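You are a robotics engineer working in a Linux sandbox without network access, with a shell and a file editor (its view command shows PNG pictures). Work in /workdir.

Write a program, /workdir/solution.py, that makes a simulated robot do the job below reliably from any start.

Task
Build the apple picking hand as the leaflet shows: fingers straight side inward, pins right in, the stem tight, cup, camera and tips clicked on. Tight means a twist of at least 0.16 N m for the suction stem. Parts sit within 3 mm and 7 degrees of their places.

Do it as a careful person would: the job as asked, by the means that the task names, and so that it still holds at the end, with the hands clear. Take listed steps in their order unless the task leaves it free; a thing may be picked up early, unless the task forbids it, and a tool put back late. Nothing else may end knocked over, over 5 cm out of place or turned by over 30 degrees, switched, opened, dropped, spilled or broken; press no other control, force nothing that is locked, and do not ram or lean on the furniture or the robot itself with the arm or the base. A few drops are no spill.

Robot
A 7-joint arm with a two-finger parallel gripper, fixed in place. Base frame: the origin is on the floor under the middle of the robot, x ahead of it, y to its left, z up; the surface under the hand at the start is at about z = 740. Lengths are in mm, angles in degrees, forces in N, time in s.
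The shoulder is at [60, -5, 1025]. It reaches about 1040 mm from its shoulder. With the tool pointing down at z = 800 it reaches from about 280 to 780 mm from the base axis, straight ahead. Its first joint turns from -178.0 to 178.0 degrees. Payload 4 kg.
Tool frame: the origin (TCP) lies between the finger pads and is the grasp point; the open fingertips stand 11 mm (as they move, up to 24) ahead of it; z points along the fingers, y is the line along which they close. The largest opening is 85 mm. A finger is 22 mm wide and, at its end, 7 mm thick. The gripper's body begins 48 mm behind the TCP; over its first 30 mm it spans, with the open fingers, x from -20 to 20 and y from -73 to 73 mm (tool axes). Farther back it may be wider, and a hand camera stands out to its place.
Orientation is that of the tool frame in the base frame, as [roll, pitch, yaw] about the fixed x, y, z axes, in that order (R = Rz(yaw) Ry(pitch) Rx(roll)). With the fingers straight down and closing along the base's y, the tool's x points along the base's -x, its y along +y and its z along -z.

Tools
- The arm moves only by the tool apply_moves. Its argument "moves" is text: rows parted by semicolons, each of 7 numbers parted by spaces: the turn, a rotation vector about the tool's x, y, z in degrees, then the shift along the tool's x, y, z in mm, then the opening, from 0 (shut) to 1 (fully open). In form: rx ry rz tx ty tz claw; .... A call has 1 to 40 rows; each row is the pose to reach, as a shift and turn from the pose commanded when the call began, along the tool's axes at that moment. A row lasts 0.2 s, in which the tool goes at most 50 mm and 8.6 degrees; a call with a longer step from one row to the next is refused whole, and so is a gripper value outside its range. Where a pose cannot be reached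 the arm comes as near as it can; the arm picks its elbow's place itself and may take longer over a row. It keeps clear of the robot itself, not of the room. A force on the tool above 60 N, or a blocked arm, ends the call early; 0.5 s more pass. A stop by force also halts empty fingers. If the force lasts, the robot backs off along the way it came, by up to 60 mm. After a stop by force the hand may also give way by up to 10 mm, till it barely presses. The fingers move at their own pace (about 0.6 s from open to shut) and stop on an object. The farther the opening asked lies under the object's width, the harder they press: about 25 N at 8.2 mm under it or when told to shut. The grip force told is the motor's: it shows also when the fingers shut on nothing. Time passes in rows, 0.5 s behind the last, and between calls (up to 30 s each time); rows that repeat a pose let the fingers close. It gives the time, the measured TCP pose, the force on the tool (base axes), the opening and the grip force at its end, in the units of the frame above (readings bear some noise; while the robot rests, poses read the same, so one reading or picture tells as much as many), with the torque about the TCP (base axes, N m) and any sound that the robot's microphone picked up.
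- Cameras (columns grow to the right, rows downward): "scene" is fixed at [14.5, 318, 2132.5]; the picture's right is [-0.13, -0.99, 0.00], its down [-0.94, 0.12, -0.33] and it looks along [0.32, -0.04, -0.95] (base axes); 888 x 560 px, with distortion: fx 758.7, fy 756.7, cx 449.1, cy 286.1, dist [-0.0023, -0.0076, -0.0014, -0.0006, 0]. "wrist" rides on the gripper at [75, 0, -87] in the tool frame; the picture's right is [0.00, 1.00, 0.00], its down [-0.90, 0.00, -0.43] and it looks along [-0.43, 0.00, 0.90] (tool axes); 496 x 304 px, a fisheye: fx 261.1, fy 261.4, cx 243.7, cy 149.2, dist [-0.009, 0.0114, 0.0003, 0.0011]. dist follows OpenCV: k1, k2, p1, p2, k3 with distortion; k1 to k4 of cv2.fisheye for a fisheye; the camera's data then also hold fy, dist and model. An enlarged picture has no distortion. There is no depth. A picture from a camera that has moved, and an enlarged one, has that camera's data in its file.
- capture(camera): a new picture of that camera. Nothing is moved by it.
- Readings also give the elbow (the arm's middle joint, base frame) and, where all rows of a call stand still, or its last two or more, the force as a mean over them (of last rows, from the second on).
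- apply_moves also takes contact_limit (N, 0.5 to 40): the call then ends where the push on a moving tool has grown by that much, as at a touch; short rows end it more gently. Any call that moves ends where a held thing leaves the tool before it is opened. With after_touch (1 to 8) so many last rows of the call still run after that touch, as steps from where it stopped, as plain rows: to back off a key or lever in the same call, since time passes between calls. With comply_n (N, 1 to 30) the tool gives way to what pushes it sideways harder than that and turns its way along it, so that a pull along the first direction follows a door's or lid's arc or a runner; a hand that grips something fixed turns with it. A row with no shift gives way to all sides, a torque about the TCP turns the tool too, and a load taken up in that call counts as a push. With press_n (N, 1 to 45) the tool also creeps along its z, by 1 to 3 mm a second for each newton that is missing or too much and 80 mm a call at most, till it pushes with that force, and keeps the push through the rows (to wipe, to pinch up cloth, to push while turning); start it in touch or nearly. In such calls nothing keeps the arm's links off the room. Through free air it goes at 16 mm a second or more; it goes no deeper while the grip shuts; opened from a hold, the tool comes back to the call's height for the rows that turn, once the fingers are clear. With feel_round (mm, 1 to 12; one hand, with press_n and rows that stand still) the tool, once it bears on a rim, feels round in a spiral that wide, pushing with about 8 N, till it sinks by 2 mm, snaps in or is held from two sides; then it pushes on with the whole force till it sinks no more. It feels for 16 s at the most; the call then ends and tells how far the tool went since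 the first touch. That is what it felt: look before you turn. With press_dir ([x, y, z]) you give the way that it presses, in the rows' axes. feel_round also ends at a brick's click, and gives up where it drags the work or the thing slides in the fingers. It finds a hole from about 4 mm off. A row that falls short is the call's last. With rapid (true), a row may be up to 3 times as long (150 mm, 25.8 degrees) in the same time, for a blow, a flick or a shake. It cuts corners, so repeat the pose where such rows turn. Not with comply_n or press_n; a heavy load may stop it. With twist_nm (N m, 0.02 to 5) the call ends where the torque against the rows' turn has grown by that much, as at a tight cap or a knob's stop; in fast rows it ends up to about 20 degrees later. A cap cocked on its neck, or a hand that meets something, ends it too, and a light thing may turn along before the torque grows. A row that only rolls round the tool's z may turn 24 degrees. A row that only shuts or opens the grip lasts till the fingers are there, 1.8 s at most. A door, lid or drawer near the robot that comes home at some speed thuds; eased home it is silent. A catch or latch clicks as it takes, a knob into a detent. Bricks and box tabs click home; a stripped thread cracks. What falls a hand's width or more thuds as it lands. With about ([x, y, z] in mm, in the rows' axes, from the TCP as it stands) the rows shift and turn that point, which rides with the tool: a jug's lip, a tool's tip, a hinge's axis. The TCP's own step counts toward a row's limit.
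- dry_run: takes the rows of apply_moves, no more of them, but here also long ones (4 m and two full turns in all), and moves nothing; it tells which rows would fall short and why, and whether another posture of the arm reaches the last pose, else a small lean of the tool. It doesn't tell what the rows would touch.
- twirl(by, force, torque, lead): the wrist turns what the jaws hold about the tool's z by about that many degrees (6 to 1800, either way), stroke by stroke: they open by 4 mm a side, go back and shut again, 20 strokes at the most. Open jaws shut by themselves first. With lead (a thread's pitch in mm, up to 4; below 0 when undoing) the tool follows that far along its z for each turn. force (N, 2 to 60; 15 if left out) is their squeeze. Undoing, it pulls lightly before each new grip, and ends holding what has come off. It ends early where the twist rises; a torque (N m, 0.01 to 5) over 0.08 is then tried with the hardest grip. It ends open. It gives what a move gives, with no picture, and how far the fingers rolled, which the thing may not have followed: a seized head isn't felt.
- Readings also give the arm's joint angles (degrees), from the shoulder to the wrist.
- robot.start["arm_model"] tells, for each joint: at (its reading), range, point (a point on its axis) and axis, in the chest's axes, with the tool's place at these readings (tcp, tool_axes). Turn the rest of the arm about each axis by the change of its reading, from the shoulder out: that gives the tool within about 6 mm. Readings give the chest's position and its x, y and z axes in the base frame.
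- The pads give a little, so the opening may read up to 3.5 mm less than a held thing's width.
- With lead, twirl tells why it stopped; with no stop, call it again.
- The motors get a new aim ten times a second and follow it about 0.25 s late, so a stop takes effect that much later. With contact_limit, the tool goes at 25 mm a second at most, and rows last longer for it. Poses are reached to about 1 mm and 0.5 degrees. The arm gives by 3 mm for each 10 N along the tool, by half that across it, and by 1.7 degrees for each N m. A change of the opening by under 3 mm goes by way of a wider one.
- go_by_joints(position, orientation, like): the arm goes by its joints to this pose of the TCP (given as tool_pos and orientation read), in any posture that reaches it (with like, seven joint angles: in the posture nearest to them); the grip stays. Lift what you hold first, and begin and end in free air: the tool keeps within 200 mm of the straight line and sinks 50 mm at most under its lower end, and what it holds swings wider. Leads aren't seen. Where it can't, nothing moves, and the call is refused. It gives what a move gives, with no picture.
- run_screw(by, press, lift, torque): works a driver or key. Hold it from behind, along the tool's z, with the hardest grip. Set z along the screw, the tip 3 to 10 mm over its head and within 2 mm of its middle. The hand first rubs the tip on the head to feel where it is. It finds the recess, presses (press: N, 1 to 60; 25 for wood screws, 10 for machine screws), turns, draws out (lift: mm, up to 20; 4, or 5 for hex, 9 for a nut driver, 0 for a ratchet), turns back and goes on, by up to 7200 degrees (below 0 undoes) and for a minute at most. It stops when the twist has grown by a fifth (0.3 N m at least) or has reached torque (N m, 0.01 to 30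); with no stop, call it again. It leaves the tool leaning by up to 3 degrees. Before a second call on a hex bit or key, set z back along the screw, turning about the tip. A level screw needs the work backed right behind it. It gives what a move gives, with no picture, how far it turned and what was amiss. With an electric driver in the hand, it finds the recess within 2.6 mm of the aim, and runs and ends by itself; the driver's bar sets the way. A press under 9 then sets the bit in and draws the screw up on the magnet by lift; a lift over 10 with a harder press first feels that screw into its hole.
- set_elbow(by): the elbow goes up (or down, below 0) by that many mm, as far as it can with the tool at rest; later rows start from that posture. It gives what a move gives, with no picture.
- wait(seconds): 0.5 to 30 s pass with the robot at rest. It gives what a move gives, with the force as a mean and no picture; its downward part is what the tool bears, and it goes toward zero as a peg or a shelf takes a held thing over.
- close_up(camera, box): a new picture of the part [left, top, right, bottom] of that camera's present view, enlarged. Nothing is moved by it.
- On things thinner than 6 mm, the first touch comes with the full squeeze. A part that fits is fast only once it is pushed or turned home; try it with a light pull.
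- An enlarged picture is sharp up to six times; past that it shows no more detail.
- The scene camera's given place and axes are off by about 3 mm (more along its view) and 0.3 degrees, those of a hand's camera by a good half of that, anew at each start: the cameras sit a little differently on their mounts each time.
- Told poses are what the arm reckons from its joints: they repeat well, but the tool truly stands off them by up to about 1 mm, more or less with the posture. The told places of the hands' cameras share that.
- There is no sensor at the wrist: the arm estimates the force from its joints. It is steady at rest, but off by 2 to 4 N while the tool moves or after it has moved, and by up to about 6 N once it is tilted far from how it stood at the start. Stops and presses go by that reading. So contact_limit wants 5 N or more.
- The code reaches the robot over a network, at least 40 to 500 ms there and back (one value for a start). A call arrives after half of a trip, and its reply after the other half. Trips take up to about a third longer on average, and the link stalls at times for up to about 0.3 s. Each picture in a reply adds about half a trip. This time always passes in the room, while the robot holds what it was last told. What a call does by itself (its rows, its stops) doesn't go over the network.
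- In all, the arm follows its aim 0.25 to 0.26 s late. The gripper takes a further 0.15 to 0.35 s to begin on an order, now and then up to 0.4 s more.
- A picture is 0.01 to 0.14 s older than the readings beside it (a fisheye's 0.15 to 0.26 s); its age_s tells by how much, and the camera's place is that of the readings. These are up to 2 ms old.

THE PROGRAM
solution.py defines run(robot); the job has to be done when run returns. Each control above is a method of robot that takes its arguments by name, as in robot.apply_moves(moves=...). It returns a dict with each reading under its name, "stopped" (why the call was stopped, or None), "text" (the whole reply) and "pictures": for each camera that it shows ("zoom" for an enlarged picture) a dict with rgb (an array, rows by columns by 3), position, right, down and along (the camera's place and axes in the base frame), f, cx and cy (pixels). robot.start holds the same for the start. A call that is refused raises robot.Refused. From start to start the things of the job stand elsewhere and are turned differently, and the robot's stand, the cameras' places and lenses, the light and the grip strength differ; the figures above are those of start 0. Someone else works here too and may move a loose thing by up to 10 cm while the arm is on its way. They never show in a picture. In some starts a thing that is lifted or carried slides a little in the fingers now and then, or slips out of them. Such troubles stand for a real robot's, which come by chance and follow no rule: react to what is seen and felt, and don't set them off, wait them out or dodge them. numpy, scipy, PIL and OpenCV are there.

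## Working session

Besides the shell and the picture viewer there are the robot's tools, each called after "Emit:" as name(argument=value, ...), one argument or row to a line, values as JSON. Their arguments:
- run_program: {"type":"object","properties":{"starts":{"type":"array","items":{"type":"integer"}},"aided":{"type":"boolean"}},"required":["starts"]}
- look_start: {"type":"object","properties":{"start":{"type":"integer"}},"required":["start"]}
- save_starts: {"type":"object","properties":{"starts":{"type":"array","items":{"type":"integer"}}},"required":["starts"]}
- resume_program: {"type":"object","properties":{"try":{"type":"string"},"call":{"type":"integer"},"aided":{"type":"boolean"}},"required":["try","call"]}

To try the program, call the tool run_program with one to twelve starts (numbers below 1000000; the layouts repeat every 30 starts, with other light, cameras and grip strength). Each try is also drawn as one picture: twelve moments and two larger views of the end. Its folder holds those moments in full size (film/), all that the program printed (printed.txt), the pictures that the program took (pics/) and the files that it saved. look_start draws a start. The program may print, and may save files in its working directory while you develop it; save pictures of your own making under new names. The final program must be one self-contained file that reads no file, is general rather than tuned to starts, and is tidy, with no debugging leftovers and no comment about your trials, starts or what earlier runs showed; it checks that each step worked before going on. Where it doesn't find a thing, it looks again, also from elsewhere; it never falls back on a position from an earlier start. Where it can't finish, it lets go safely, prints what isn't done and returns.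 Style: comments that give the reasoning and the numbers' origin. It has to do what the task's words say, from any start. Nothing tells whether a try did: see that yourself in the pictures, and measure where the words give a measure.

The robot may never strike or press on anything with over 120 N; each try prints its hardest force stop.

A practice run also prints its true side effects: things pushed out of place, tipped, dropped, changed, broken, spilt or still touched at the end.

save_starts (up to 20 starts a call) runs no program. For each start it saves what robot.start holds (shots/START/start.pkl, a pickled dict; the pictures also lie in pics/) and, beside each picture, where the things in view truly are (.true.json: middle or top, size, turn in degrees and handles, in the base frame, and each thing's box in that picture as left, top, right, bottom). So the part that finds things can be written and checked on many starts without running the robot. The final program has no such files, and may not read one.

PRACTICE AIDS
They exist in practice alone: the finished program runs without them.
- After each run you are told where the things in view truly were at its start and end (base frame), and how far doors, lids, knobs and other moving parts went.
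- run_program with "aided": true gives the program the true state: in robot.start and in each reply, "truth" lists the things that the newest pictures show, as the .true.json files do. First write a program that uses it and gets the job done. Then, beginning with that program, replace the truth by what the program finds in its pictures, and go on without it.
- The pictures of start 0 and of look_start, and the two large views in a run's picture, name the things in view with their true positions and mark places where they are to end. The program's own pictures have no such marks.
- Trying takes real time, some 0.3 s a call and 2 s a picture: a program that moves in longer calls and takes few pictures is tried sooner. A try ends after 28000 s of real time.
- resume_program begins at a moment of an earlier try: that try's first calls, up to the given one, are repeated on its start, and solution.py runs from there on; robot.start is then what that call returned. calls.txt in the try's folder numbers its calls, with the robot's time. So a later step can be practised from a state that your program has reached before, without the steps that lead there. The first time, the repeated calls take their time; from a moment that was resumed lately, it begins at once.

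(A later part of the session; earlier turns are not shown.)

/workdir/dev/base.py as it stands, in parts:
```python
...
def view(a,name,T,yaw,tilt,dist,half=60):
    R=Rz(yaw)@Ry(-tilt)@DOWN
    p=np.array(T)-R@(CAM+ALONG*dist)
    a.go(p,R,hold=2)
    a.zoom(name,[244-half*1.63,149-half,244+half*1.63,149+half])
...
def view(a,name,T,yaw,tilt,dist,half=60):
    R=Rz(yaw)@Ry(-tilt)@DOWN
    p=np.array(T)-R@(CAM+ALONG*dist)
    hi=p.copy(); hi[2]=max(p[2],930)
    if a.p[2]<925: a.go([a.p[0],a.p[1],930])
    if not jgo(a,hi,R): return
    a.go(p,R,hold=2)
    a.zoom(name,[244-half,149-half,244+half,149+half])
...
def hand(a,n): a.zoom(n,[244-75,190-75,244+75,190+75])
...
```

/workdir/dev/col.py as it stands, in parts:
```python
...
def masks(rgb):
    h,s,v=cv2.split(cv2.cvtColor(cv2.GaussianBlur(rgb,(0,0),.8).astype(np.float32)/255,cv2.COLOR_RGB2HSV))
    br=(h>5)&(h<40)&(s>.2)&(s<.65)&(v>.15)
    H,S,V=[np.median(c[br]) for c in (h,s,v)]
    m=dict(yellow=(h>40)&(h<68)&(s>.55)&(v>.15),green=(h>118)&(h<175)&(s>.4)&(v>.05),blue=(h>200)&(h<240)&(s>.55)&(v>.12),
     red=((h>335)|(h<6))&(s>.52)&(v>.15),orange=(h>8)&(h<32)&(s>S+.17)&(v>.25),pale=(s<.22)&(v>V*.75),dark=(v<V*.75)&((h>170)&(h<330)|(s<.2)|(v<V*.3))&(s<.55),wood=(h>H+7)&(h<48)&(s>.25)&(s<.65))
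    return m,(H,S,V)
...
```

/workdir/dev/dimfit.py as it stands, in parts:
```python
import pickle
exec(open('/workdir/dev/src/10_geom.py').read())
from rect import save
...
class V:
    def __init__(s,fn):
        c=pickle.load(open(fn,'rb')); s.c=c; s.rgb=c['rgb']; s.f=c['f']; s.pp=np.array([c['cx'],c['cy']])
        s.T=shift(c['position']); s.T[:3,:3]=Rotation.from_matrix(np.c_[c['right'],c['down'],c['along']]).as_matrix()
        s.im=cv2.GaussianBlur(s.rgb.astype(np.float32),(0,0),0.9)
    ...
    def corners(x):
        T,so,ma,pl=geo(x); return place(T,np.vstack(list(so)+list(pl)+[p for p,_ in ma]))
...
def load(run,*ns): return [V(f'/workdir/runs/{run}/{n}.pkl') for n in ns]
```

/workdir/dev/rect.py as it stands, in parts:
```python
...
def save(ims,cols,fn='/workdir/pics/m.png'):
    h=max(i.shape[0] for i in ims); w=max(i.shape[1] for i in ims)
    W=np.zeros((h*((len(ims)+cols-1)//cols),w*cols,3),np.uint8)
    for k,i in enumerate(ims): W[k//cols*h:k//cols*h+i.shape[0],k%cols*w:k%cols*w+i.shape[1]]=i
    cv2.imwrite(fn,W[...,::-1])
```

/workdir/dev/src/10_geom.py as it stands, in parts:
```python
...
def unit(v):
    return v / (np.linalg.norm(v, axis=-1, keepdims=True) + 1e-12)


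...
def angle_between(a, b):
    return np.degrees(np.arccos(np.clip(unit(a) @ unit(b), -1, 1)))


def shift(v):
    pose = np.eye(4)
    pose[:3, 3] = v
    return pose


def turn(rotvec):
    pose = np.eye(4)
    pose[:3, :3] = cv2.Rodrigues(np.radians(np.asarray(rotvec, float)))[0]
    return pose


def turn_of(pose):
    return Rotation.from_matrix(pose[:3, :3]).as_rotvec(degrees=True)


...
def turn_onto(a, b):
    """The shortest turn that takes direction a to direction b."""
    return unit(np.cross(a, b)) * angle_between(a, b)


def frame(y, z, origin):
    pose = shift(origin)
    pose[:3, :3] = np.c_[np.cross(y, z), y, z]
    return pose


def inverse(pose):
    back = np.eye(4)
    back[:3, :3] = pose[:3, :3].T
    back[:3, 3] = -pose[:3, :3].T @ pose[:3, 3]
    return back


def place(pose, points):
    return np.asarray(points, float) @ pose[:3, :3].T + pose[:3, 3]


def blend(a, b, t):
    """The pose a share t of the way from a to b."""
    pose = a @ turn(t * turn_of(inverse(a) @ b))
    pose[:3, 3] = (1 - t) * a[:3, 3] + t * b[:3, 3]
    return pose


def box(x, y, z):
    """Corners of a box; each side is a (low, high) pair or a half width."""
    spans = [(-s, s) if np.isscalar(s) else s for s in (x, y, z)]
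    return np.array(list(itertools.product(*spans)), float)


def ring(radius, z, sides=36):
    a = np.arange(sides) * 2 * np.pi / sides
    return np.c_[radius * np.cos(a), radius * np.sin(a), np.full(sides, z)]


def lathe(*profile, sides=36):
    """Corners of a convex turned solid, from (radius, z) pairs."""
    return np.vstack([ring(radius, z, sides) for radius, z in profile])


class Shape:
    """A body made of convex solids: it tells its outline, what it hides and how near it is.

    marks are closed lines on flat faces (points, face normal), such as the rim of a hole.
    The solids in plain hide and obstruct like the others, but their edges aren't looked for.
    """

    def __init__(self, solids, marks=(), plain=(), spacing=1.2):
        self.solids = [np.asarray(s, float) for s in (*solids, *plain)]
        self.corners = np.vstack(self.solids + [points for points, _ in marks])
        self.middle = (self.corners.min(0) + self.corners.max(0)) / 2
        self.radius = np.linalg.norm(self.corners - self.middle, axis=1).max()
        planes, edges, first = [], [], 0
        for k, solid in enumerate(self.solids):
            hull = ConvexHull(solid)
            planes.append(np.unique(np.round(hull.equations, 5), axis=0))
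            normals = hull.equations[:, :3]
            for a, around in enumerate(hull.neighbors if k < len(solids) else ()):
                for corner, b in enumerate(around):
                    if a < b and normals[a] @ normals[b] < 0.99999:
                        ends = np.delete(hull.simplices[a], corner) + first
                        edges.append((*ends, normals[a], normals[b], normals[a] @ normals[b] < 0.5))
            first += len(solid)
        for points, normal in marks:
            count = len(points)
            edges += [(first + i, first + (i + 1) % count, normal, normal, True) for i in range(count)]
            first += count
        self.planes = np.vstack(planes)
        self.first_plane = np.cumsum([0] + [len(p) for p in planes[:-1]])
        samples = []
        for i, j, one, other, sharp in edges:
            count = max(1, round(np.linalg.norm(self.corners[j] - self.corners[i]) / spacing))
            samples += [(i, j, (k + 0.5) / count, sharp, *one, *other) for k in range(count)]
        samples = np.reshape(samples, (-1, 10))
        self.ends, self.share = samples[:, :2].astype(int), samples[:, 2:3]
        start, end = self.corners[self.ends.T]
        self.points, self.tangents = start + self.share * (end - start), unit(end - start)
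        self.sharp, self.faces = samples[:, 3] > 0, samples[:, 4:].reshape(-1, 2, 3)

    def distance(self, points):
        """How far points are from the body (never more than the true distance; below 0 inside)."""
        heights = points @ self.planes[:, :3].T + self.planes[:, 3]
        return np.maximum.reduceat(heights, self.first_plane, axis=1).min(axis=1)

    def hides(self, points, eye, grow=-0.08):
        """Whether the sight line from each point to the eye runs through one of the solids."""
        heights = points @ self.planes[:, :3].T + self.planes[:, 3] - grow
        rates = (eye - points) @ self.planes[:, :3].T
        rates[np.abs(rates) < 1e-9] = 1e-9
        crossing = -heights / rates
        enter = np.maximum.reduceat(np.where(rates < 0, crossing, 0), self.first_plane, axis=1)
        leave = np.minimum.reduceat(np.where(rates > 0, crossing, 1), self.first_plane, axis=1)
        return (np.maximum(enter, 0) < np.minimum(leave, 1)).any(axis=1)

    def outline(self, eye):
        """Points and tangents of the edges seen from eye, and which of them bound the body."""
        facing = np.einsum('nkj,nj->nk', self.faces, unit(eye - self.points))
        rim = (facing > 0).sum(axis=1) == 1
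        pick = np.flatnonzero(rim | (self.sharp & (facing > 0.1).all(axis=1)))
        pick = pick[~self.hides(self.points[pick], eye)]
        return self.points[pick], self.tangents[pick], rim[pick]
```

View /workdir/pics/m.png

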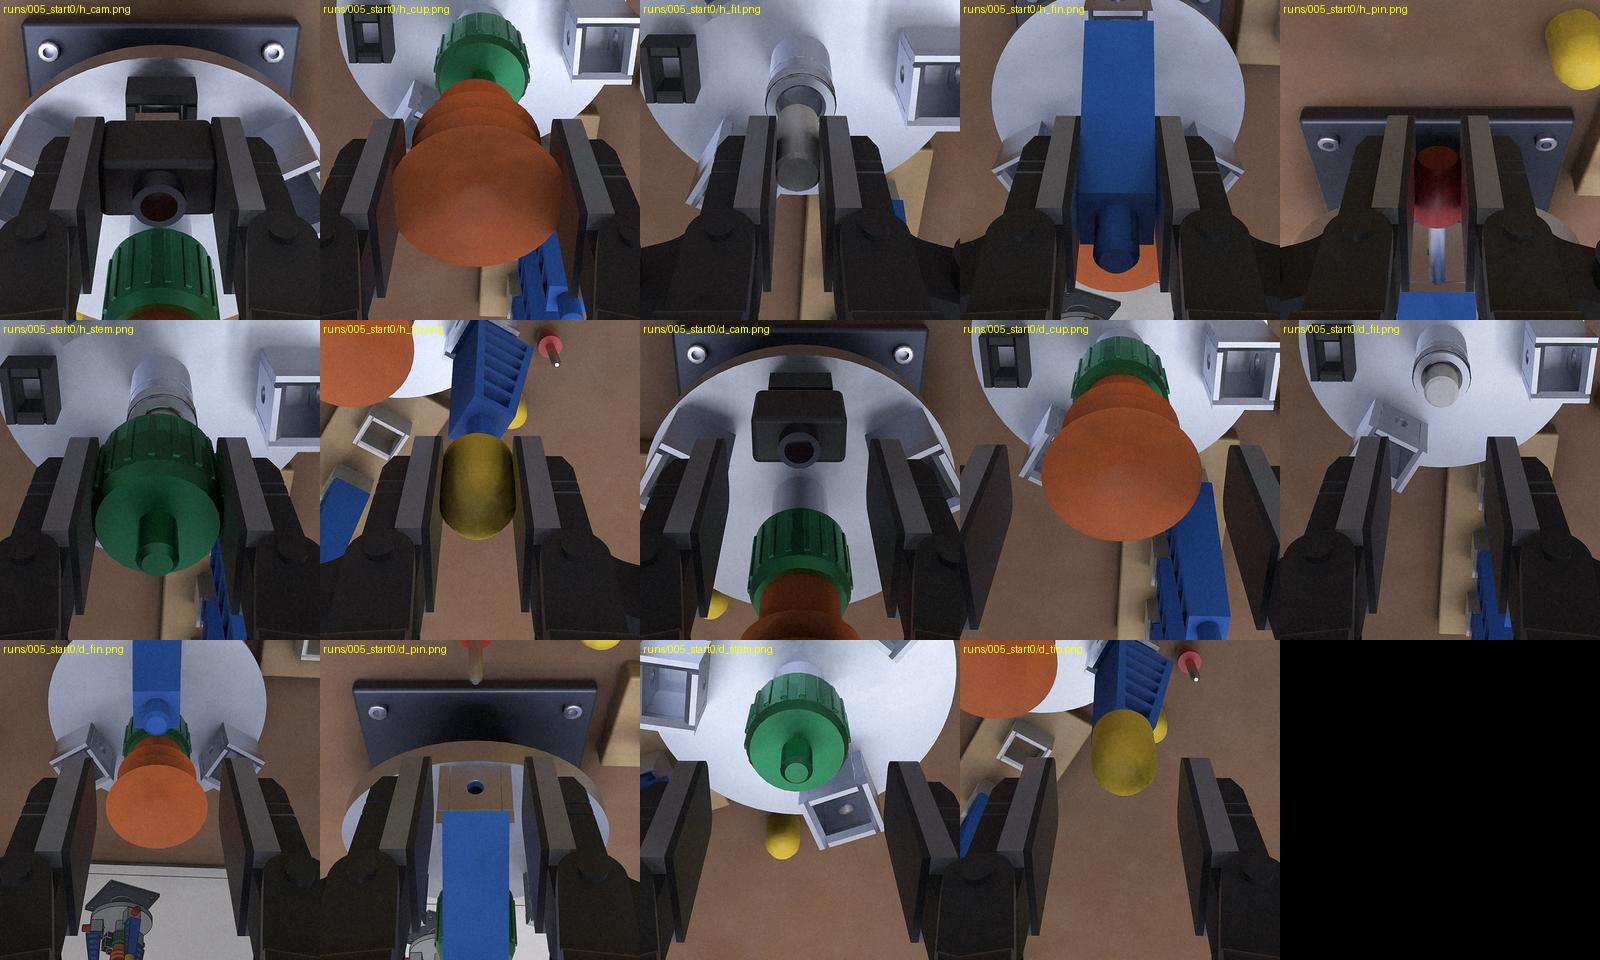

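```bash
cd /workdir/dev && cp src/10_geom.py geom_old.py && sed -i "s#/workdir/dev/src/10_geom.py#/workdir/dev/geom_old.py#" dimfit.py && python3 - <<'E'
s=open('src/10_geom.py').read()
s=s[:s.index('class Shape')]
s=s.replace('''def box(x, y, z):''','''def between(a, b, step, step_angle=7.0):
    """Poses along the straight way from a (left out) to b."""
    length, angle = apart(a, b)
    count = int(max(length / step, angle / step_angle)) + 1
    return [blend(a, b, (k + 1) / count) for k in range(count)]


def grid(reach, step, u=X, v=Y):
    """Offsets that cover a square in the plane of u and v."""
    ticks = np.arange(-int(reach / step), int(reach / step) + 1) * step
    return (ticks[:, None, None] * u + ticks[None, :, None] * v).reshape(-1, 3)


def box(x, y, z):''')
s=s.replace('''def blend(a, b, t):''','''def apart(a, b):
    """The distance and the angle between two poses."""
    return np.linalg.norm(a[:3, 3] - b[:3, 3]), np.linalg.norm(turn_of(inverse(a) @ b))


def blend(a, b, t):''')
s=s.replace("return unit(np.cross(a, b)) * angle_between(a, b)","return unit(np.cross(a, b) + 1e-9 * Y) * angle_between(a, b)")
s=s.replace("keepdims=True) + 1e-12)","keepdims=True) + 1e-18)")
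s+='''class Shape:
    """A body made of convex solids: it tells its outline, what it hides and how near it is.

    solids bear the body's colour. Those in trim are of another stuff and their edges count
    less. Those in plain only hide and obstruct. marks are closed lines on flat faces
    (points, face normal), such as the rim of a hole.
    """

    def __init__(self, solids, trim=(), plain=(), marks=(), spacing=1.2):
        self.solids = [np.asarray(s, float) for s in (*solids, *trim, *plain)]
        self.painted_solids = self.solids[:len(solids)]
        self.corners = np.vstack(self.solids)
        self.middle = (self.corners.min(0) + self.corners.max(0)) / 2
        self.radius = np.linalg.norm(self.corners - self.middle, axis=1).max()
        planes, edges = [], []
        for k, solid in enumerate(self.solids):
            hull = ConvexHull(solid)
            planes.append(np.unique(np.round(hull.equations, 4), axis=0))
            normals = hull.equations[:, :3]
            for (a, corner), b in np.ndenumerate(hull.neighbors):
                if a < b and normals[a] @ normals[b] < 0.99999:
                    edges.append((*solid[np.delete(hull.simplices[a], corner)], normals[a], normals[b], k))
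        for points, normal in marks:
            edges += [(a, b, normal, normal, 0) for a, b in zip(points, np.roll(points, 1, axis=0))]
        self.planes = np.vstack(planes)
        self.first_plane = np.cumsum([0] + [len(p) for p in planes[:-1]])

        start, end, one, other, owner = map(np.array, zip(*edges))
        counts = np.maximum(1, np.round(np.linalg.norm(end - start, axis=1) / spacing)).astype(int)
        edge = np.repeat(np.arange(len(edges)), counts)
        share = np.concatenate([(np.arange(n) + 0.5) / n for n in counts])[:, None]
        self.points = start[edge] + share * (end - start)[edge]
        self.tangents = unit(end - start)[edge]
        self.faces = np.stack([one, other], axis=1)[edge]
        self.sharp = ((one * other).sum(axis=1) < 0.5)[edge] | (one == other).all(axis=1)[edge]
        self.painted, self.drawn = owner[edge] < len(solids), owner[edge] < len(solids) + len(trim)
        # Two convex solids can only meet along an edge of one of them, so a thinned set of edge
        # points serves to test for collisions.
        points = np.vstack([self.corners, self.points])
        self.probes = points[np.unique(np.round(points / 3.5), axis=0, return_index=True)[1]]

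    def distance(self, points, within):
        """The least distance of the points from the body, up to within; below 0 inside it."""
        low, high = self.corners.min(0) - within, self.corners.max(0) + within
        points = points[((points > low) & (points < high)).all(axis=1)]
        heights = points @ self.planes[:, :3].T + self.planes[:, 3]
        return np.maximum.reduceat(heights, self.first_plane, axis=1).min(initial=within)

    def hides(self, points, eye, grow=-0.08):
        """Whether the sight line from each point to the eye runs through one of the solids."""
        hidden = np.linalg.norm(np.cross(self.middle - eye, unit(points - eye)), axis=1) < self.radius + 3
        points = points[hidden]
        heights = points @ self.planes[:, :3].T + self.planes[:, 3] - grow
        rates = (eye - points) @ self.planes[:, :3].T
        rates[np.abs(rates) < 1e-9] = 1e-9
        crossing = -heights / rates
        enter = np.maximum.reduceat(np.where(rates < 0, crossing, 0), self.first_plane, axis=1)
        leave = np.minimum.reduceat(np.where(rates > 0, crossing, 1), self.first_plane, axis=1)
        hidden[hidden] = (np.maximum(enter, 0) < np.minimum(leave, 1)).any(axis=1)
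        return hidden

    def outline(self, eye, most):
        """Indices of the edge points seen from eye, and for those on a rim the way out of the body."""
        sight = unit(eye - self.points)
        facing = np.einsum('nkj,nj->nk', self.faces, sight)
        rim = (facing > 0).sum(axis=1) == 1
        pick = np.flatnonzero(self.drawn & (rim | (self.sharp & (facing > 0.1).all(axis=1))))
        pick = pick[::len(pick) // most + 1]
        pick = pick[~self.hides(self.points[pick], eye)]
        outward = unit(np.cross(self.tangents[pick], sight[pick]))
        side = np.sign(np.einsum('nkj,nj->n', self.faces[pick], outward)) * rim[pick]
        return pick, outward * side[:, None]


class Body:
    """A shape at a pose."""

    def __init__(self, shape, pose):
        self.shape, self.pose = shape, pose

    @property
    def middle(self):
        return place(self.pose, self.shape.middle)

    @property
    def heights(self):
        return place(self.pose, self.shape.corners)[:, 2]

    def hides(self, points, eye, grow):
        back = inverse(self.pose)
        return self.shape.hides(place(back, points), place(back, eye), grow)

    def touches(self, other, margin):
        if np.linalg.norm(self.middle - other.middle) > self.shape.radius + other.shape.radius + margin:
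            return False
        across = inverse(other.pose) @ self.pose
        return (other.shape.distance(place(across, self.shape.probes), margin) < margin
                or self.shape.distance(place(inverse(across), other.shape.probes), margin) < margin)
'''
open('src/10_geom.py','w').write(s)
E
cat > src/20_models.py <<'E'


# --------------------------------------------------------------------------------------
# The kit and the hand. Sizes were measured in enlarged pictures taken from several sides.
# A part's own frame has its origin at the end that goes in first and z pointing back out.
# --------------------------------------------------------------------------------------
TABLE_Z = 740.0                         # as told; the palm's measured height then corrects it
DISC_HEIGHT = 52.0                      # the palm's disc top, its origin, over the table
FINGER_BEARINGS = (60, 180, 300)        # of the finger sockets, counted from the camera's socket
SLOT_OFFSETS = (-50, 0, 50)             # of the three slots along either rack
ROUND = range(0, 360, 15)               # turns about z that leave a round part the same
LINK = 57.15                            # the gripper's finger link, on whose arc the pads move


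class Kind:
    """What is known of a sort of thing.

    downs: the directions, in its own frame, that can point at the table; the handiest first.
    twins: turns about its z that leave it the same.
    grips: (turn of the grip's frame, width between the pads, lowest z for the pads); the pads
        close along that frame's y. Under that z they would foul the seat.
    seats: its places in the palm's frame. depth: how far it goes in or on from the first touch.
    slots: for a rack, the poses of the parts that it holds, which are of the kind content.
    """

    def __init__(self, name, colour, shape, downs=(-Z,), twins=(0,), grips=(), seats=(), depth=0.0,
                 content=None, slots=()):
        self.name, self.colour, self.shape, self.grips = name, colour, shape, grips
        self.seats, self.depth, self.content, self.slots = seats, depth, content, slots
        self.round = twins is ROUND
        self.twins = np.array([turn(Z * angle) for angle in twins])
        tilts = [turn(turn_onto(np.array(down, float), -Z)) for down in downs]
        self.rests = [shift(-Z * place(tilt, shape.corners)[:, 2].min()) @ tilt for tilt in tilts]


def bevelled_box(x, y, low, high, bevel):
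    inner = (low + bevel, high - bevel)
    return np.vstack([box(x, y - bevel, inner), box(x - bevel, y, inner),
                      box(x - bevel, y - bevel, (low, high))])


def hole(centre, normal, radius):
    return place(shift(centre) @ turn(turn_onto(Z, normal)), ring(radius, 0, 24)), normal


def palm_shape():
    sockets = [turn(Z * bearing) for bearing in FINGER_BEARINGS]
    disc, neck = lathe((60, -10), (60, 0), sides=72), lathe((10.5, 0), (10.5, 33))
    pin_holes = [hole(place(socket, (radius, 0, 10)), side * socket[:3, 0], 3)
                 for socket in sockets for radius, side in ((34.6, -1), (57.4, 1))]
    return Shape([disc, neck] + [place(socket, box((34.6, 57.4), 13.4, (0, 25))) for socket in sockets],
                 trim=[box((36.6, 53.4), 10.4, (0, 12)), box(54.5, 54.5, (-DISC_HEIGHT, -45))],
                 plain=[lathe((22, -45), (22, -10), sides=12)],
                 marks=[hole(33 * Z, Z, 7.6)] + pin_holes, spacing=2)


def leaflet_shape():
    """A board 420 mm wide that leans back on a prop; the origin is under its lower edge."""
    board = [(152 * t + depth, side, 264 * t + 1)
             for t in np.linspace(0, 1, 9) for side in (-210, -70, 70, 210) for depth in (0, 3)]
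    prop = [(x, side, z) for x, z in ((10, 0), (192, 0), (156, 255)) for side in (-200, 200)]
    return Shape([board], plain=[prop], spacing=5)


FILTER = Kind('air filter', 'pale', Shape([lathe((5, 0), (6, 1), (6, 25), (5, 26))]),
              downs=(-Z, X), twins=ROUND, grips=[(np.eye(4), 12, 17)], seats=[shift(19 * Z)], depth=14)
STEM = Kind('suction stem', 'green',
            Shape([lathe((16, 0), (16, 19.5), (13.9, 24.4)), lathe((4.45, 24.4), (4.45, 35), (3.5, 36))]),
            downs=(-Z, X), twins=ROUND, grips=[(np.eye(4), 31, 5)], seats=[shift(25 * Z)], depth=20)
CUP = Kind('suction cup', 'orange',
           Shape([lathe((12, 0), (12, 11)), lathe((12, 11), (17, 17), (13, 21)),
                  lathe((13, 21), (17, 25), (13, 29)), lathe((13, 29), (20, 38))]),
           downs=(-Z, (1, 0, -0.14), Z), twins=ROUND,
           grips=[(np.eye(4), 39, 24), (shift(38 * Z) @ turn(180 * Y), 35, 8)],
           seats=[shift(50 * Z)], depth=11)
CAMERA = Kind('camera', 'dark',
              Shape([bevelled_box(14, 8, 10, 30, 1.2)], trim=[lathe((6, 30), (6, 35)), box(6, 4, (0, 10))]),
              downs=(-Z, Y, X, Z), twins=(0, 180),
              grips=[(turn(90 * Z), 28, 15), (np.eye(4), 16, 15), (shift(35 * Z) @ turn(180 * Y), 16, 10)],
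              seats=[shift((45, 0, 2)) @ turn(90 * Z)], depth=10)
# A finger's straight side faces its -x, so these seats have it inward. Its second grip is across
# the straight and the sloped side, which meet at 10.7 degrees.
FINGER = Kind('finger', 'blue',
              Shape([np.vstack([box((-7, 20), 11, (26, 26)), box(7, 8, (95, 95))]), box(7, 9, (0, 26)),
                     lathe((4.5, 95), (4.5, 104.5), (3, 106))]),
              downs=(-X, (1, 0, 0.19), (0, 1, 0.043), (0, -1, 0.043)),
              grips=[(turn(angle * Z), 18.4, 68) for angle in (0, 180)]
              + [(shift(8.9 * X) @ turn(-5.35 * Y) @ turn(angle * Z), 19, 68) for angle in (90, 270)],
              seats=[turn(Z * bearing) @ shift(46 * X) for bearing in FINGER_BEARINGS], depth=25)
PIN = Kind('pin', 'red',
           Shape([lathe((6.5, 26), (6.5, 41), (5.1, 43))], trim=[lathe((0.7, 0), (2.5, 3), (2.5, 26))]),
           downs=(X, Z), twins=ROUND, grips=[(np.eye(4), 13, 30), (shift(43 * Z) @ turn(180 * Y), 13, 5)],
           seats=[turn(Z * bearing) @ shift((31.4, 0, 10)) @ turn(90 * Y) for bearing in FINGER_BEARINGS],
           depth=26)
TIP = Kind('finger tip', 'yellow', Shape([lathe((9.5, 0), (9.5, 13.5), (8.95, 17.9), (6.5, 21.8), (3, 23.4))]),
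           downs=(-Z, X), twins=ROUND, grips=[(np.eye(4), 19, 3)],
           seats=[seat @ shift(95 * Z) for seat in FINGER.seats], depth=11)
PARTS = (FILTER, STEM, CUP, CAMERA, FINGER, PIN, TIP)       # in the leaflet's order

PALM = Kind('palm', 'pale', palm_shape())
LEAFLET = Kind('leaflet', 'pale', leaflet_shape())
HOLDER = Kind('camera holder', None, Shape([box(25, 25, (0, 12)), box(10.4, 8.4, (12, 24))], spacing=2))
FINGER_RACK = Kind('finger rack', None,
                   Shape([box(80, 30, (0, 12))] + [box(10.8, 12.8, (12, 28)) + X * x for x in SLOT_OFFSETS],
                         spacing=2),
                   content=FINGER, depth=16,
                   slots=[shift((x, 0, 12)) @ turn(Z * angle) for x in SLOT_OFFSETS for angle in (0, 180)])
# The pins' heads hang down by 3 degrees in the play of their holes.
PIN_RACK = Kind('pin rack', None,
                Shape([box(30, 75, (0, 12))] + [box((1, 23), 12, (12, 44.2)) + Y * y for y in SLOT_OFFSETS],
                      spacing=2),
                content=PIN, depth=26, slots=[shift((25, y, 35)) @ turn(-93 * Y) for y in SLOT_OFFSETS])


def fingertip(opening):
    """How far the fingertips stand ahead of the TCP."""
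    return np.sqrt(LINK ** 2 - (opening / 2 - 5.5) ** 2) - 31.3


def link(a, b, radius, half_width):
    """A bar of the gripper between two joints, given by their (y, z) in the tool frame."""
    return np.array([(x, y + dy, z + dz) for y, z in (a, b) for dy, dz, _ in ring(radius, 0, 8)
                     for x in (-half_width, half_width)])


@functools.lru_cache(maxsize=200)
def jaws_shape(opening):
    inner, tip = opening / 2, fingertip(opening)
    corner = [(6 + 5 * np.cos(a), tip - 5 + 5 * np.sin(a)) for a in np.radians([0, 30, 60, 90])]
    pad = np.array([(side * x, y, z) for x, z in corner + [(11, tip - 37.5)]
                    for side in (-1, 1) for y in (inner, inner + 6.65)])
    knuckle, outer_joint = (inner + 7.5, tip - 46), (inner + 25.5, tip - 52)
    bones = [box(7.5, (inner + 6.5, inner + 13.5), (tip - 45, tip - 6)), link(knuckle, (13, -79), 7, 20),
             link(knuckle, outer_joint, 7, 14), link(outer_joint, (58, -66 - opening / 4), 8, 14)]
    body = np.vstack([box(17, 20, (-50, -50)), box(20, 42, (-85, -85))])
    mirror = np.array([1, -1, 1])
    return Shape([pad, pad * mirror], plain=bones + [bone * mirror for bone in bones] + [body], spacing=1.5)


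# What rides behind the jaws, drawn 4 mm too large: the wrist, its fittings and the camera.
WRIST = Shape([lathe((42, -85), (42, -140), sides=16), lathe((52, -140), (52, -365), sides=16),
               box((-58, -27), 20, (-127, -82)), box((60, 102), 16, (-123, -81)),
               box((30, 90), 16, (-142, -110)), box((28, 81), 49, (-172, -138))], spacing=6)
E
cat > src/30_vision.py <<'E'


# --------------------------------------------------------------------------------------
# Seeing. Colour tells where to look for a thing; its pose comes from laying its shape's
# edges on the picture's edges, since the cameras give no depth.
# --------------------------------------------------------------------------------------
EDGE_FLOOR = 3.5        # grey levels per pixel: a weaker edge is lost in the pictures' grain
LIKELY = 0.35           # a match this good is kept clear of and worth a closer look
SURE = 0.6              # a match this good is the thing


def colour_masks(rgb):
    """Where each of the kit's colours shows. The brown table is the yardstick for light and cast."""
    smooth = cv2.GaussianBlur(rgb, (0, 0), 0.8).astype(np.float32) / 255
    hue, sat, val = cv2.split(cv2.cvtColor(smooth, cv2.COLOR_RGB2HSV))
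    brown = (hue > 5) & (hue < 40) & (sat > 0.2) & (sat < 0.55) & (val > 0.15)
    table_sat, table_val = (np.median(c[brown] if brown.any() else c) for c in (sat, val))
    colourless = ((hue > 170) & (hue < 330)) | (sat < 0.2) | (val < 0.3 * table_val)
    return {'yellow': (hue > 40) & (hue < 68) & (sat > 0.55) & (val > 0.1),
            'green': (hue > 118) & (hue < 175) & (sat > 0.4) & (val > 0.05),
            'blue': (hue > 200) & (hue < 240) & (sat > 0.5) & (val > 0.12),
            'red': ((hue > 335) | (hue < 6)) & (sat > 0.52) & (val > 0.12),
            'orange': (hue > 8) & (hue < 32) & (sat > table_sat + 0.17) & (val > 0.2),
            'pale': (sat < 0.22) & (val > 0.75 * table_val),
            'dark': (val < 0.75 * table_val) & colourless & (sat < 0.55)}


class View:
    """An enlarged picture, which has no distortion, and the pose of its camera."""

    def __init__(self, picture, pose, screens):
        self.rgb, self.pose = np.asarray(picture['rgb'], np.uint8), pose
        self.screens = screens          # the robot's own bodies, which hide things
        self.focal, self.centre = picture['f'], np.array([picture['cx'], picture['cy']])
        self.size = np.array(self.rgb.shape[1::-1])
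        self.smooth = cv2.GaussianBlur(self.rgb.astype(np.float32), (0, 0), 0.9)
        self.masks = colour_masks(self.rgb)
        # The edges' directions as doubled angles, so that light-to-dark and dark-to-light agree,
        # while grain averages out to nothing. Strong edges count no more than plain ones.
        gx, gy = (cv2.Sobel(self.smooth, -1, *order, scale=0.125) for order in ((1, 0), (0, 1)))
        doubled = np.dstack([(gx * gx - gy * gy).sum(axis=2), 2 * (gx * gy).sum(axis=2)])
        strength = (gx * gx + gy * gy).sum(axis=2, keepdims=True) + (1.5 * EDGE_FLOOR) ** 2
        self.grain = cv2.GaussianBlur(doubled / strength, (0, 0), 1.2)

    @property
    def eye(self):
        return self.pose[:3, 3]

    def project(self, points):
        local = (points - self.eye) @ self.pose[:3, :3]
        return self.centre + self.focal * local[..., :2] / np.maximum(local[..., 2:], 1.0)

    def cast(self, pixel, height):
        """The point at that height which shows at this pixel."""
        ray = self.pose[:3, :3] @ np.append((pixel - self.centre) / self.focal, 1)
        return self.eye + ray * (height - self.eye[2]) / min(ray[2], -0.05)

    def scale(self, point):
        """Pixels per mm at this point."""
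        return self.focal / max((point - self.eye) @ self.pose[:3, 2], 60.0)

    def frames(self, pixels):
        return ((pixels > 3) & (pixels < self.size - 4)).all(axis=-1)

    def read(self, image, pixels):
        column, row = np.moveaxis(np.clip(pixels + 0.5, 0, self.size - 1).astype(int), -1, 0)
        return image[row, column]

    def silhouette(self, pose, solids, grow=0):
        canvas = np.zeros(self.rgb.shape[:2], np.uint8)
        for solid in solids:
            points = place(pose, solid)
            points = points[(points - self.eye) @ self.pose[:3, 2] > 15]
            if len(points):
                hull = cv2.convexHull(np.round(self.project(points)).astype(np.int32))
                cv2.fillConvexPoly(canvas, hull, 1)
                cv2.polylines(canvas, [hull], True, 1, 1 + int(2 * grow * self.scale(points.mean(axis=0))))
        return canvas > 0

    def blobs(self, colour, known):
        """Patches of this colour outside the known bodies: (middle pixel, area in pixels)."""
        mask = self.masks[colour].copy()
        for body in (*self.screens, *known):
            mask &= ~self.silhouette(body.pose, body.shape.solids, grow=3)
        mask = cv2.morphologyEx(mask.astype(np.uint8), cv2.MORPH_OPEN, np.ones((3, 3), np.uint8))
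        mask = cv2.morphologyEx(mask, cv2.MORPH_CLOSE, np.ones((5, 5), np.uint8))
        _, _, stats, middles = cv2.connectedComponentsWithStats(mask)
        return sorted(zip(middles[1:], stats[1:, cv2.CC_STAT_AREA]), key=lambda blob: -blob[1])

    def edges(self, body, others, most=900):
        return Edges(self, body, others, most)

    def sweep(self, shape, poses, offsets, others, colour=None):
        """Of all these poses with all these offsets, the one whose edges the picture shows best."""
        best, best_score = poses[0], -np.inf
        for pose in poses:
            edges = self.edges(Body(shape, pose), others, most=200)
            pixels = self.project(edges.points + offsets[:, None])
            nx, ny = edges.normals.T
            doubled = np.c_[nx * nx - ny * ny, 2 * nx * ny]
            votes = (self.read(self.grain, pixels) * doubled).sum(axis=2)
            if colour:
                votes += 0.5 * edges.bounds(self.masks[colour], pixels)
            scores = (votes * self.frames(pixels)).sum(axis=1) / (len(edges.points) + 10)
            if scores.max() > best_score:
                best, best_score = shift(offsets[scores.argmax()]) @ pose, scores.max()
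        return best

    def fit(self, body, others, play, axes=None, start=None, reaches=(5, 3, 2, 2)):
        """The pose that lays the body's edges on the picture's.

        play is how far it may be from its present pose: three shifts and three turns in the
        frame axes (if left out, the base's axes through its middle). The search begins at start.
        """
        axes = shift(body.middle) if axes is None else axes
        pose = body.pose if start is None else start
        # Neighbouring edge points err alike, so it takes about ten to outweigh the play.
        stiffness = 10 / np.square(play)
        for reach in reaches:
            edges = self.edges(Body(body.shape, pose), others)
            if len(edges.points) < 12:
                break
            gaps, found = edges.gaps(reach)
            arms = edges.points - axes[:3, 3]
            motions = [*axes[:3, :3].T, *(np.radians(np.cross(axis, arms)) for axis in axes[:3, :3].T)]
            slopes = np.stack([((self.project(edges.points + 0.01 * motion) - edges.pixels)
                                * edges.normals).sum(axis=1) / 0.01 for motion in motions], axis=1)
            moved = inverse(axes) @ pose @ inverse(body.pose) @ axes
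            so_far, step = np.r_[moved[:3, 3], turn_of(moved)], np.zeros(6)
            for _ in range(10):
                misses = (gaps - slopes @ step) / max(reach / 4, 0.5)
                weighted = slopes.T * found * np.where(edges.painted, 1, 0.3) / (1 + misses ** 2)
                step = np.linalg.solve(weighted @ slopes + np.diag(stiffness),
                                       weighted @ gaps - stiffness * so_far)
            pose = axes @ shift(step[:3]) @ turn(step[3:]) @ inverse(axes) @ pose
        return pose

    def match(self, body, others, colour=None):
        """From 0 to 1, how well the picture bears the body out: by its edges and its colour."""
        edges = self.edges(body, others)
        if len(edges.points) < 12:
            return 0.0
        gaps, found = edges.gaps(3)
        support = np.mean(found & (np.abs(gaps) < max(1.2, 0.4 * self.scale(body.middle))))
        if colour is None or edges.border.sum() < 8:
            return support
        return np.sqrt(support * edges.bounds(self.masks[colour], edges.pixels)[edges.border].mean())


class Edges:
    """The points on a body's edges that a view should show, past the robot and the other bodies."""

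    def __init__(self, view, body, others, most):
        shape, self.view, self.body = body.shape, view, body
        pick, outward = shape.outline(place(inverse(body.pose), view.eye), most)
        points = place(body.pose, shape.points[pick])
        seen = view.frames(view.project(points))
        for other in (*view.screens, *others):
            if seen.any():
                seen[seen] = ~other.hides(points[seen], view.eye, grow=-0.3)
        self.share_seen = seen.mean() if len(seen) else 0.0
        pick, self.points = pick[seen], points[seen]
        self.outward, self.painted = outward[seen] @ body.pose[:3, :3].T, shape.painted[pick]
        self.pixels = view.project(self.points)
        ahead = view.project(place(body.pose, shape.points[pick] + 0.1 * shape.tangents[pick]))
        self.along = unit(ahead - self.pixels)
        self.normals = self.along[:, ::-1] * (1, -1)

    @functools.cached_property
    def step_out(self):
        """A step that gets clear of an edge's blur, and of the shading at a round rim."""
        return self.outward * max(2.5 / self.view.scale(self.body.middle), 1.5)

    @functools.cached_property
    def border(self):
        """Which points lie on the border of the body's coloured patch."""
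        outside = ~self.body.hides(self.beyond(self.points + self.step_out), self.view.eye, grow=0)
        return self.painted & self.outward.any(axis=1) & outside

    def beyond(self, points):
        return points + unit(points - self.view.eye) * 2 * self.body.shape.radius

    def bounds(self, mask, pixels):
        """Whether each border point, if it showed at pixels, has the mask inside it and not outside."""
        step = self.view.project(self.points + self.step_out) - self.pixels
        return self.border & self.view.read(mask, pixels - step) & ~self.view.read(mask, pixels + step)

    def gaps(self, reach):
        """How many pixels along its normal each point is from an edge, and whether there is one."""
        ticks = np.arange(-reach - 1, reach + 1.01, 0.5)
        line = self.pixels[:, None] + ticks[:, None] * self.normals[:, None]
        profile = sum(cv2.remap(self.view.smooth, (line + aside * self.along[:, None]).astype(np.float32),
                                None, cv2.INTER_CUBIC, borderMode=cv2.BORDER_REPLICATE)
                      for aside in (-1.5, 0, 1.5)) / 3
        slope = np.linalg.norm(profile[:, 2:] - profile[:, :-2], axis=2)
        before, here, after, ticks = slope[:, :-2], slope[:, 1:-1], slope[:, 2:], ticks[2:-2]
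        peaks = (here > before) & (here >= after) & (here > EDGE_FLOOR)
        merit = peaks * np.minimum(here, 25) * np.exp(-0.5 * (ticks / reach) ** 2)
        at = np.arange(len(merit)), merit.argmax(axis=1)
        bend = np.minimum(before[at] - 2 * here[at] + after[at], -1e-3)
        return ticks[at[1]] + np.clip(0.25 * (before[at] - after[at]) / bend, -0.5, 0.5), peaks[at]
E
cat > lib.py <<'E'
import functools,pickle,glob,json,time,sys,collections
for f in sorted(glob.glob('/workdir/dev/src/[1-9]*.py')): exec(compile(open(f).read(),f,'exec'))
from rect import save
np.set_printoptions(suppress=True,linewidth=170,precision=2)
def draw(view,bodies,im=None,col=(0,255,0)):
    im=view.rgb.copy() if im is None else im
    for b in bodies:
        sc=view.screens; view.screens=[s for s in sc if s is not b]
        e=view.edges(b,[o for o in bodies if o is not b],3000); view.screens=sc
        p=np.round(e.pixels).astype(int); im[p[:,1],p[:,0]]=col if getattr(b,'score',1)>=SURE else (255,0,255)
    return im
def told(c):
    T=shift(c['position']); T[:3,:3]=Rotation.from_matrix(np.c_[c['right'],c['down'],c['along']]).as_matrix(); return T
def pv(T): return np.r_[T[:3,3],turn_of(T)].round(2)
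E
cat > t.py <<'E'
from lib import *
M0=frame(unit(np.array([-.9026,0,-.4305])),unit(np.array([-.4305,0,.9026])),[75,0,-87])
out=[]
for n,w in(('pad85',85),('pad60',60),('pad40',40),('pad20',20)):
    c=pickle.load(open(f'../runs/007_start0/{n}.pkl','rb')); t=time.time()
    v=View(c,M0,[]); b=Body(jaws_shape(w),np.eye(4))
    s=v.sweep(b.shape,[shift(M0[:3,2]*d) for d in(-4,-2,0,2,4)],grid(4,.4,M0[:3,0],M0[:3,1]),[])
    p=v.fit(b,[],(1.5,1.5,2.5,.15,.15,.15),M0,s)
    print(n,pv(inverse(M0)@inverse(p)@M0),v.match(Body(b.shape,p),[]),time.time()-t)
    if w==40: MOUNT=inverse(p)@M0
P0=shift([551.9,309.7,790.7]); done=[]
for n,k,w,z in(('fil',FILTER,12,17),('stem',STEM,31,5),('cup',CUP,39,20),('cam',CAMERA,28,14),('fin',FINGER,18.4,68),('tip',TIP,19,3)):
    c=pickle.load(open(f'../runs/005_start0/h_{n}.pkl','rb')); t=time.time()
    tool=told(c)@inverse(M0); v=View(c,tool@MOUNT,[Body(jaws_shape(w),tool)])
    seat=P0@k.seats[len(k.seats)//2]; p=seat.copy(); p[:3,3]=place(tool,Z*(fingertip(w)+z-.5))
    b=Body(k.shape,p); palm=Body(PALM.shape,P0); ax=tool@shift(Z*15)
    s=v.sweep(k.shape,[p],grid(6,.5,tool[:3,0],tool[:3,2]),[],k.colour)
    for play in((3,1,3,1,8,1),(.7,.3,.7,.5,1,.5)):
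        q=v.fit(b,[],play,ax,s); print(n,pv(inverse(ax)@q@inverse(p)@ax),v.match(Body(k.shape,q),[]).round(2),v.match(Body(k.shape,q),[],k.colour).round(2))
    b.pose=q
    palm.pose=v.fit(palm,[b]+done,(2,2,2,.1,.1,1),start=v.sweep(PALM.shape,[P0],grid(3,.5),[b]+done)); print('    palm',pv(palm.pose),v.match(palm,[b]+done).round(2),round(time.time()-t,2))
    out.append(draw(v,[b,palm]+done)); done.append(Body(k.shape,seat))
save(out,3)
E
python3 t.py
```

```text
pad85 [ 0.4  -0.1   1.39  0.01  0.01 -0.04] 0.8526785714285714 0.0749044418334961
pad60 [ 0.39 -0.21  1.5   0.02  0.02 -0.03] 0.9227272727272727 0.06676745414733887
pad40 [ 0.32 -0.25  1.59  0.02  0.04 -0.02] 0.9858490566037735 0.05997800827026367
pad20 [ 0.33 -0.33  1.5   0.01  0.03 -0.02] 0.9927536231884058 0.06050682067871094
fil [-1.84 -0.15 -0.75 -0.12 -0.37  0.01] 0.78 0.5
fil [-0.18 -0.04 -0.09 -0.03 -0.07  0.  ] 0.54 0.4
    palm [551.72 309.81 791.48   0.01  -0.     0.06] 0.9 0.06
stem [-1.56 -0.04 -1.81  0.08 -1.63  0.01] 0.89 0.86
stem [-1.37 -0.04 -1.16  0.05  0.59  0.  ] 0.69 0.75
    palm [551.91 309.71 791.51   0.    -0.     0.02] 0.88 0.07
cup [-0.55 -0.13 -1.62  0.94 -0.2  -0.04] 0.89 0.92
cup [-0.71 -0.1  -1.35  0.48 -0.2  -0.  ] 0.88 0.91
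    palm [551.81 309.72 791.05   0.    -0.     0.03] 0.86 0.08
cam [-2.61  0.09  1.12  0.27  1.14 -0.04] 0.88 0.46
cam [-1.29 -0.13 -0.53  0.08 -0.33 -0.1 ] 0.65 0.38
    palm [551.56 309.58 790.73   0.     0.01  -0.04] 0.88 0.07
fin [ 0.06  0.09 -1.21 -0.23 -0.05  0.23] 0.89 0.95
fin [-0.2   0.1  -0.8  -0.23  0.13  0.17] 0.89 0.94
    palm [552.05 308.84 790.7    0.    -0.01  -0.14] 0.88 0.08
tip [-1.49 -0.03 -0.1  -0.02  1.58 -0.  ] 1.0 1.0
tip [-0.9  -0.01 -0.59 -0.01 -0.1  -0.  ] 1.0 0.99
    palm [551.62 309.51 790.73   0.     0.     0.06] 0.97 0.06
```

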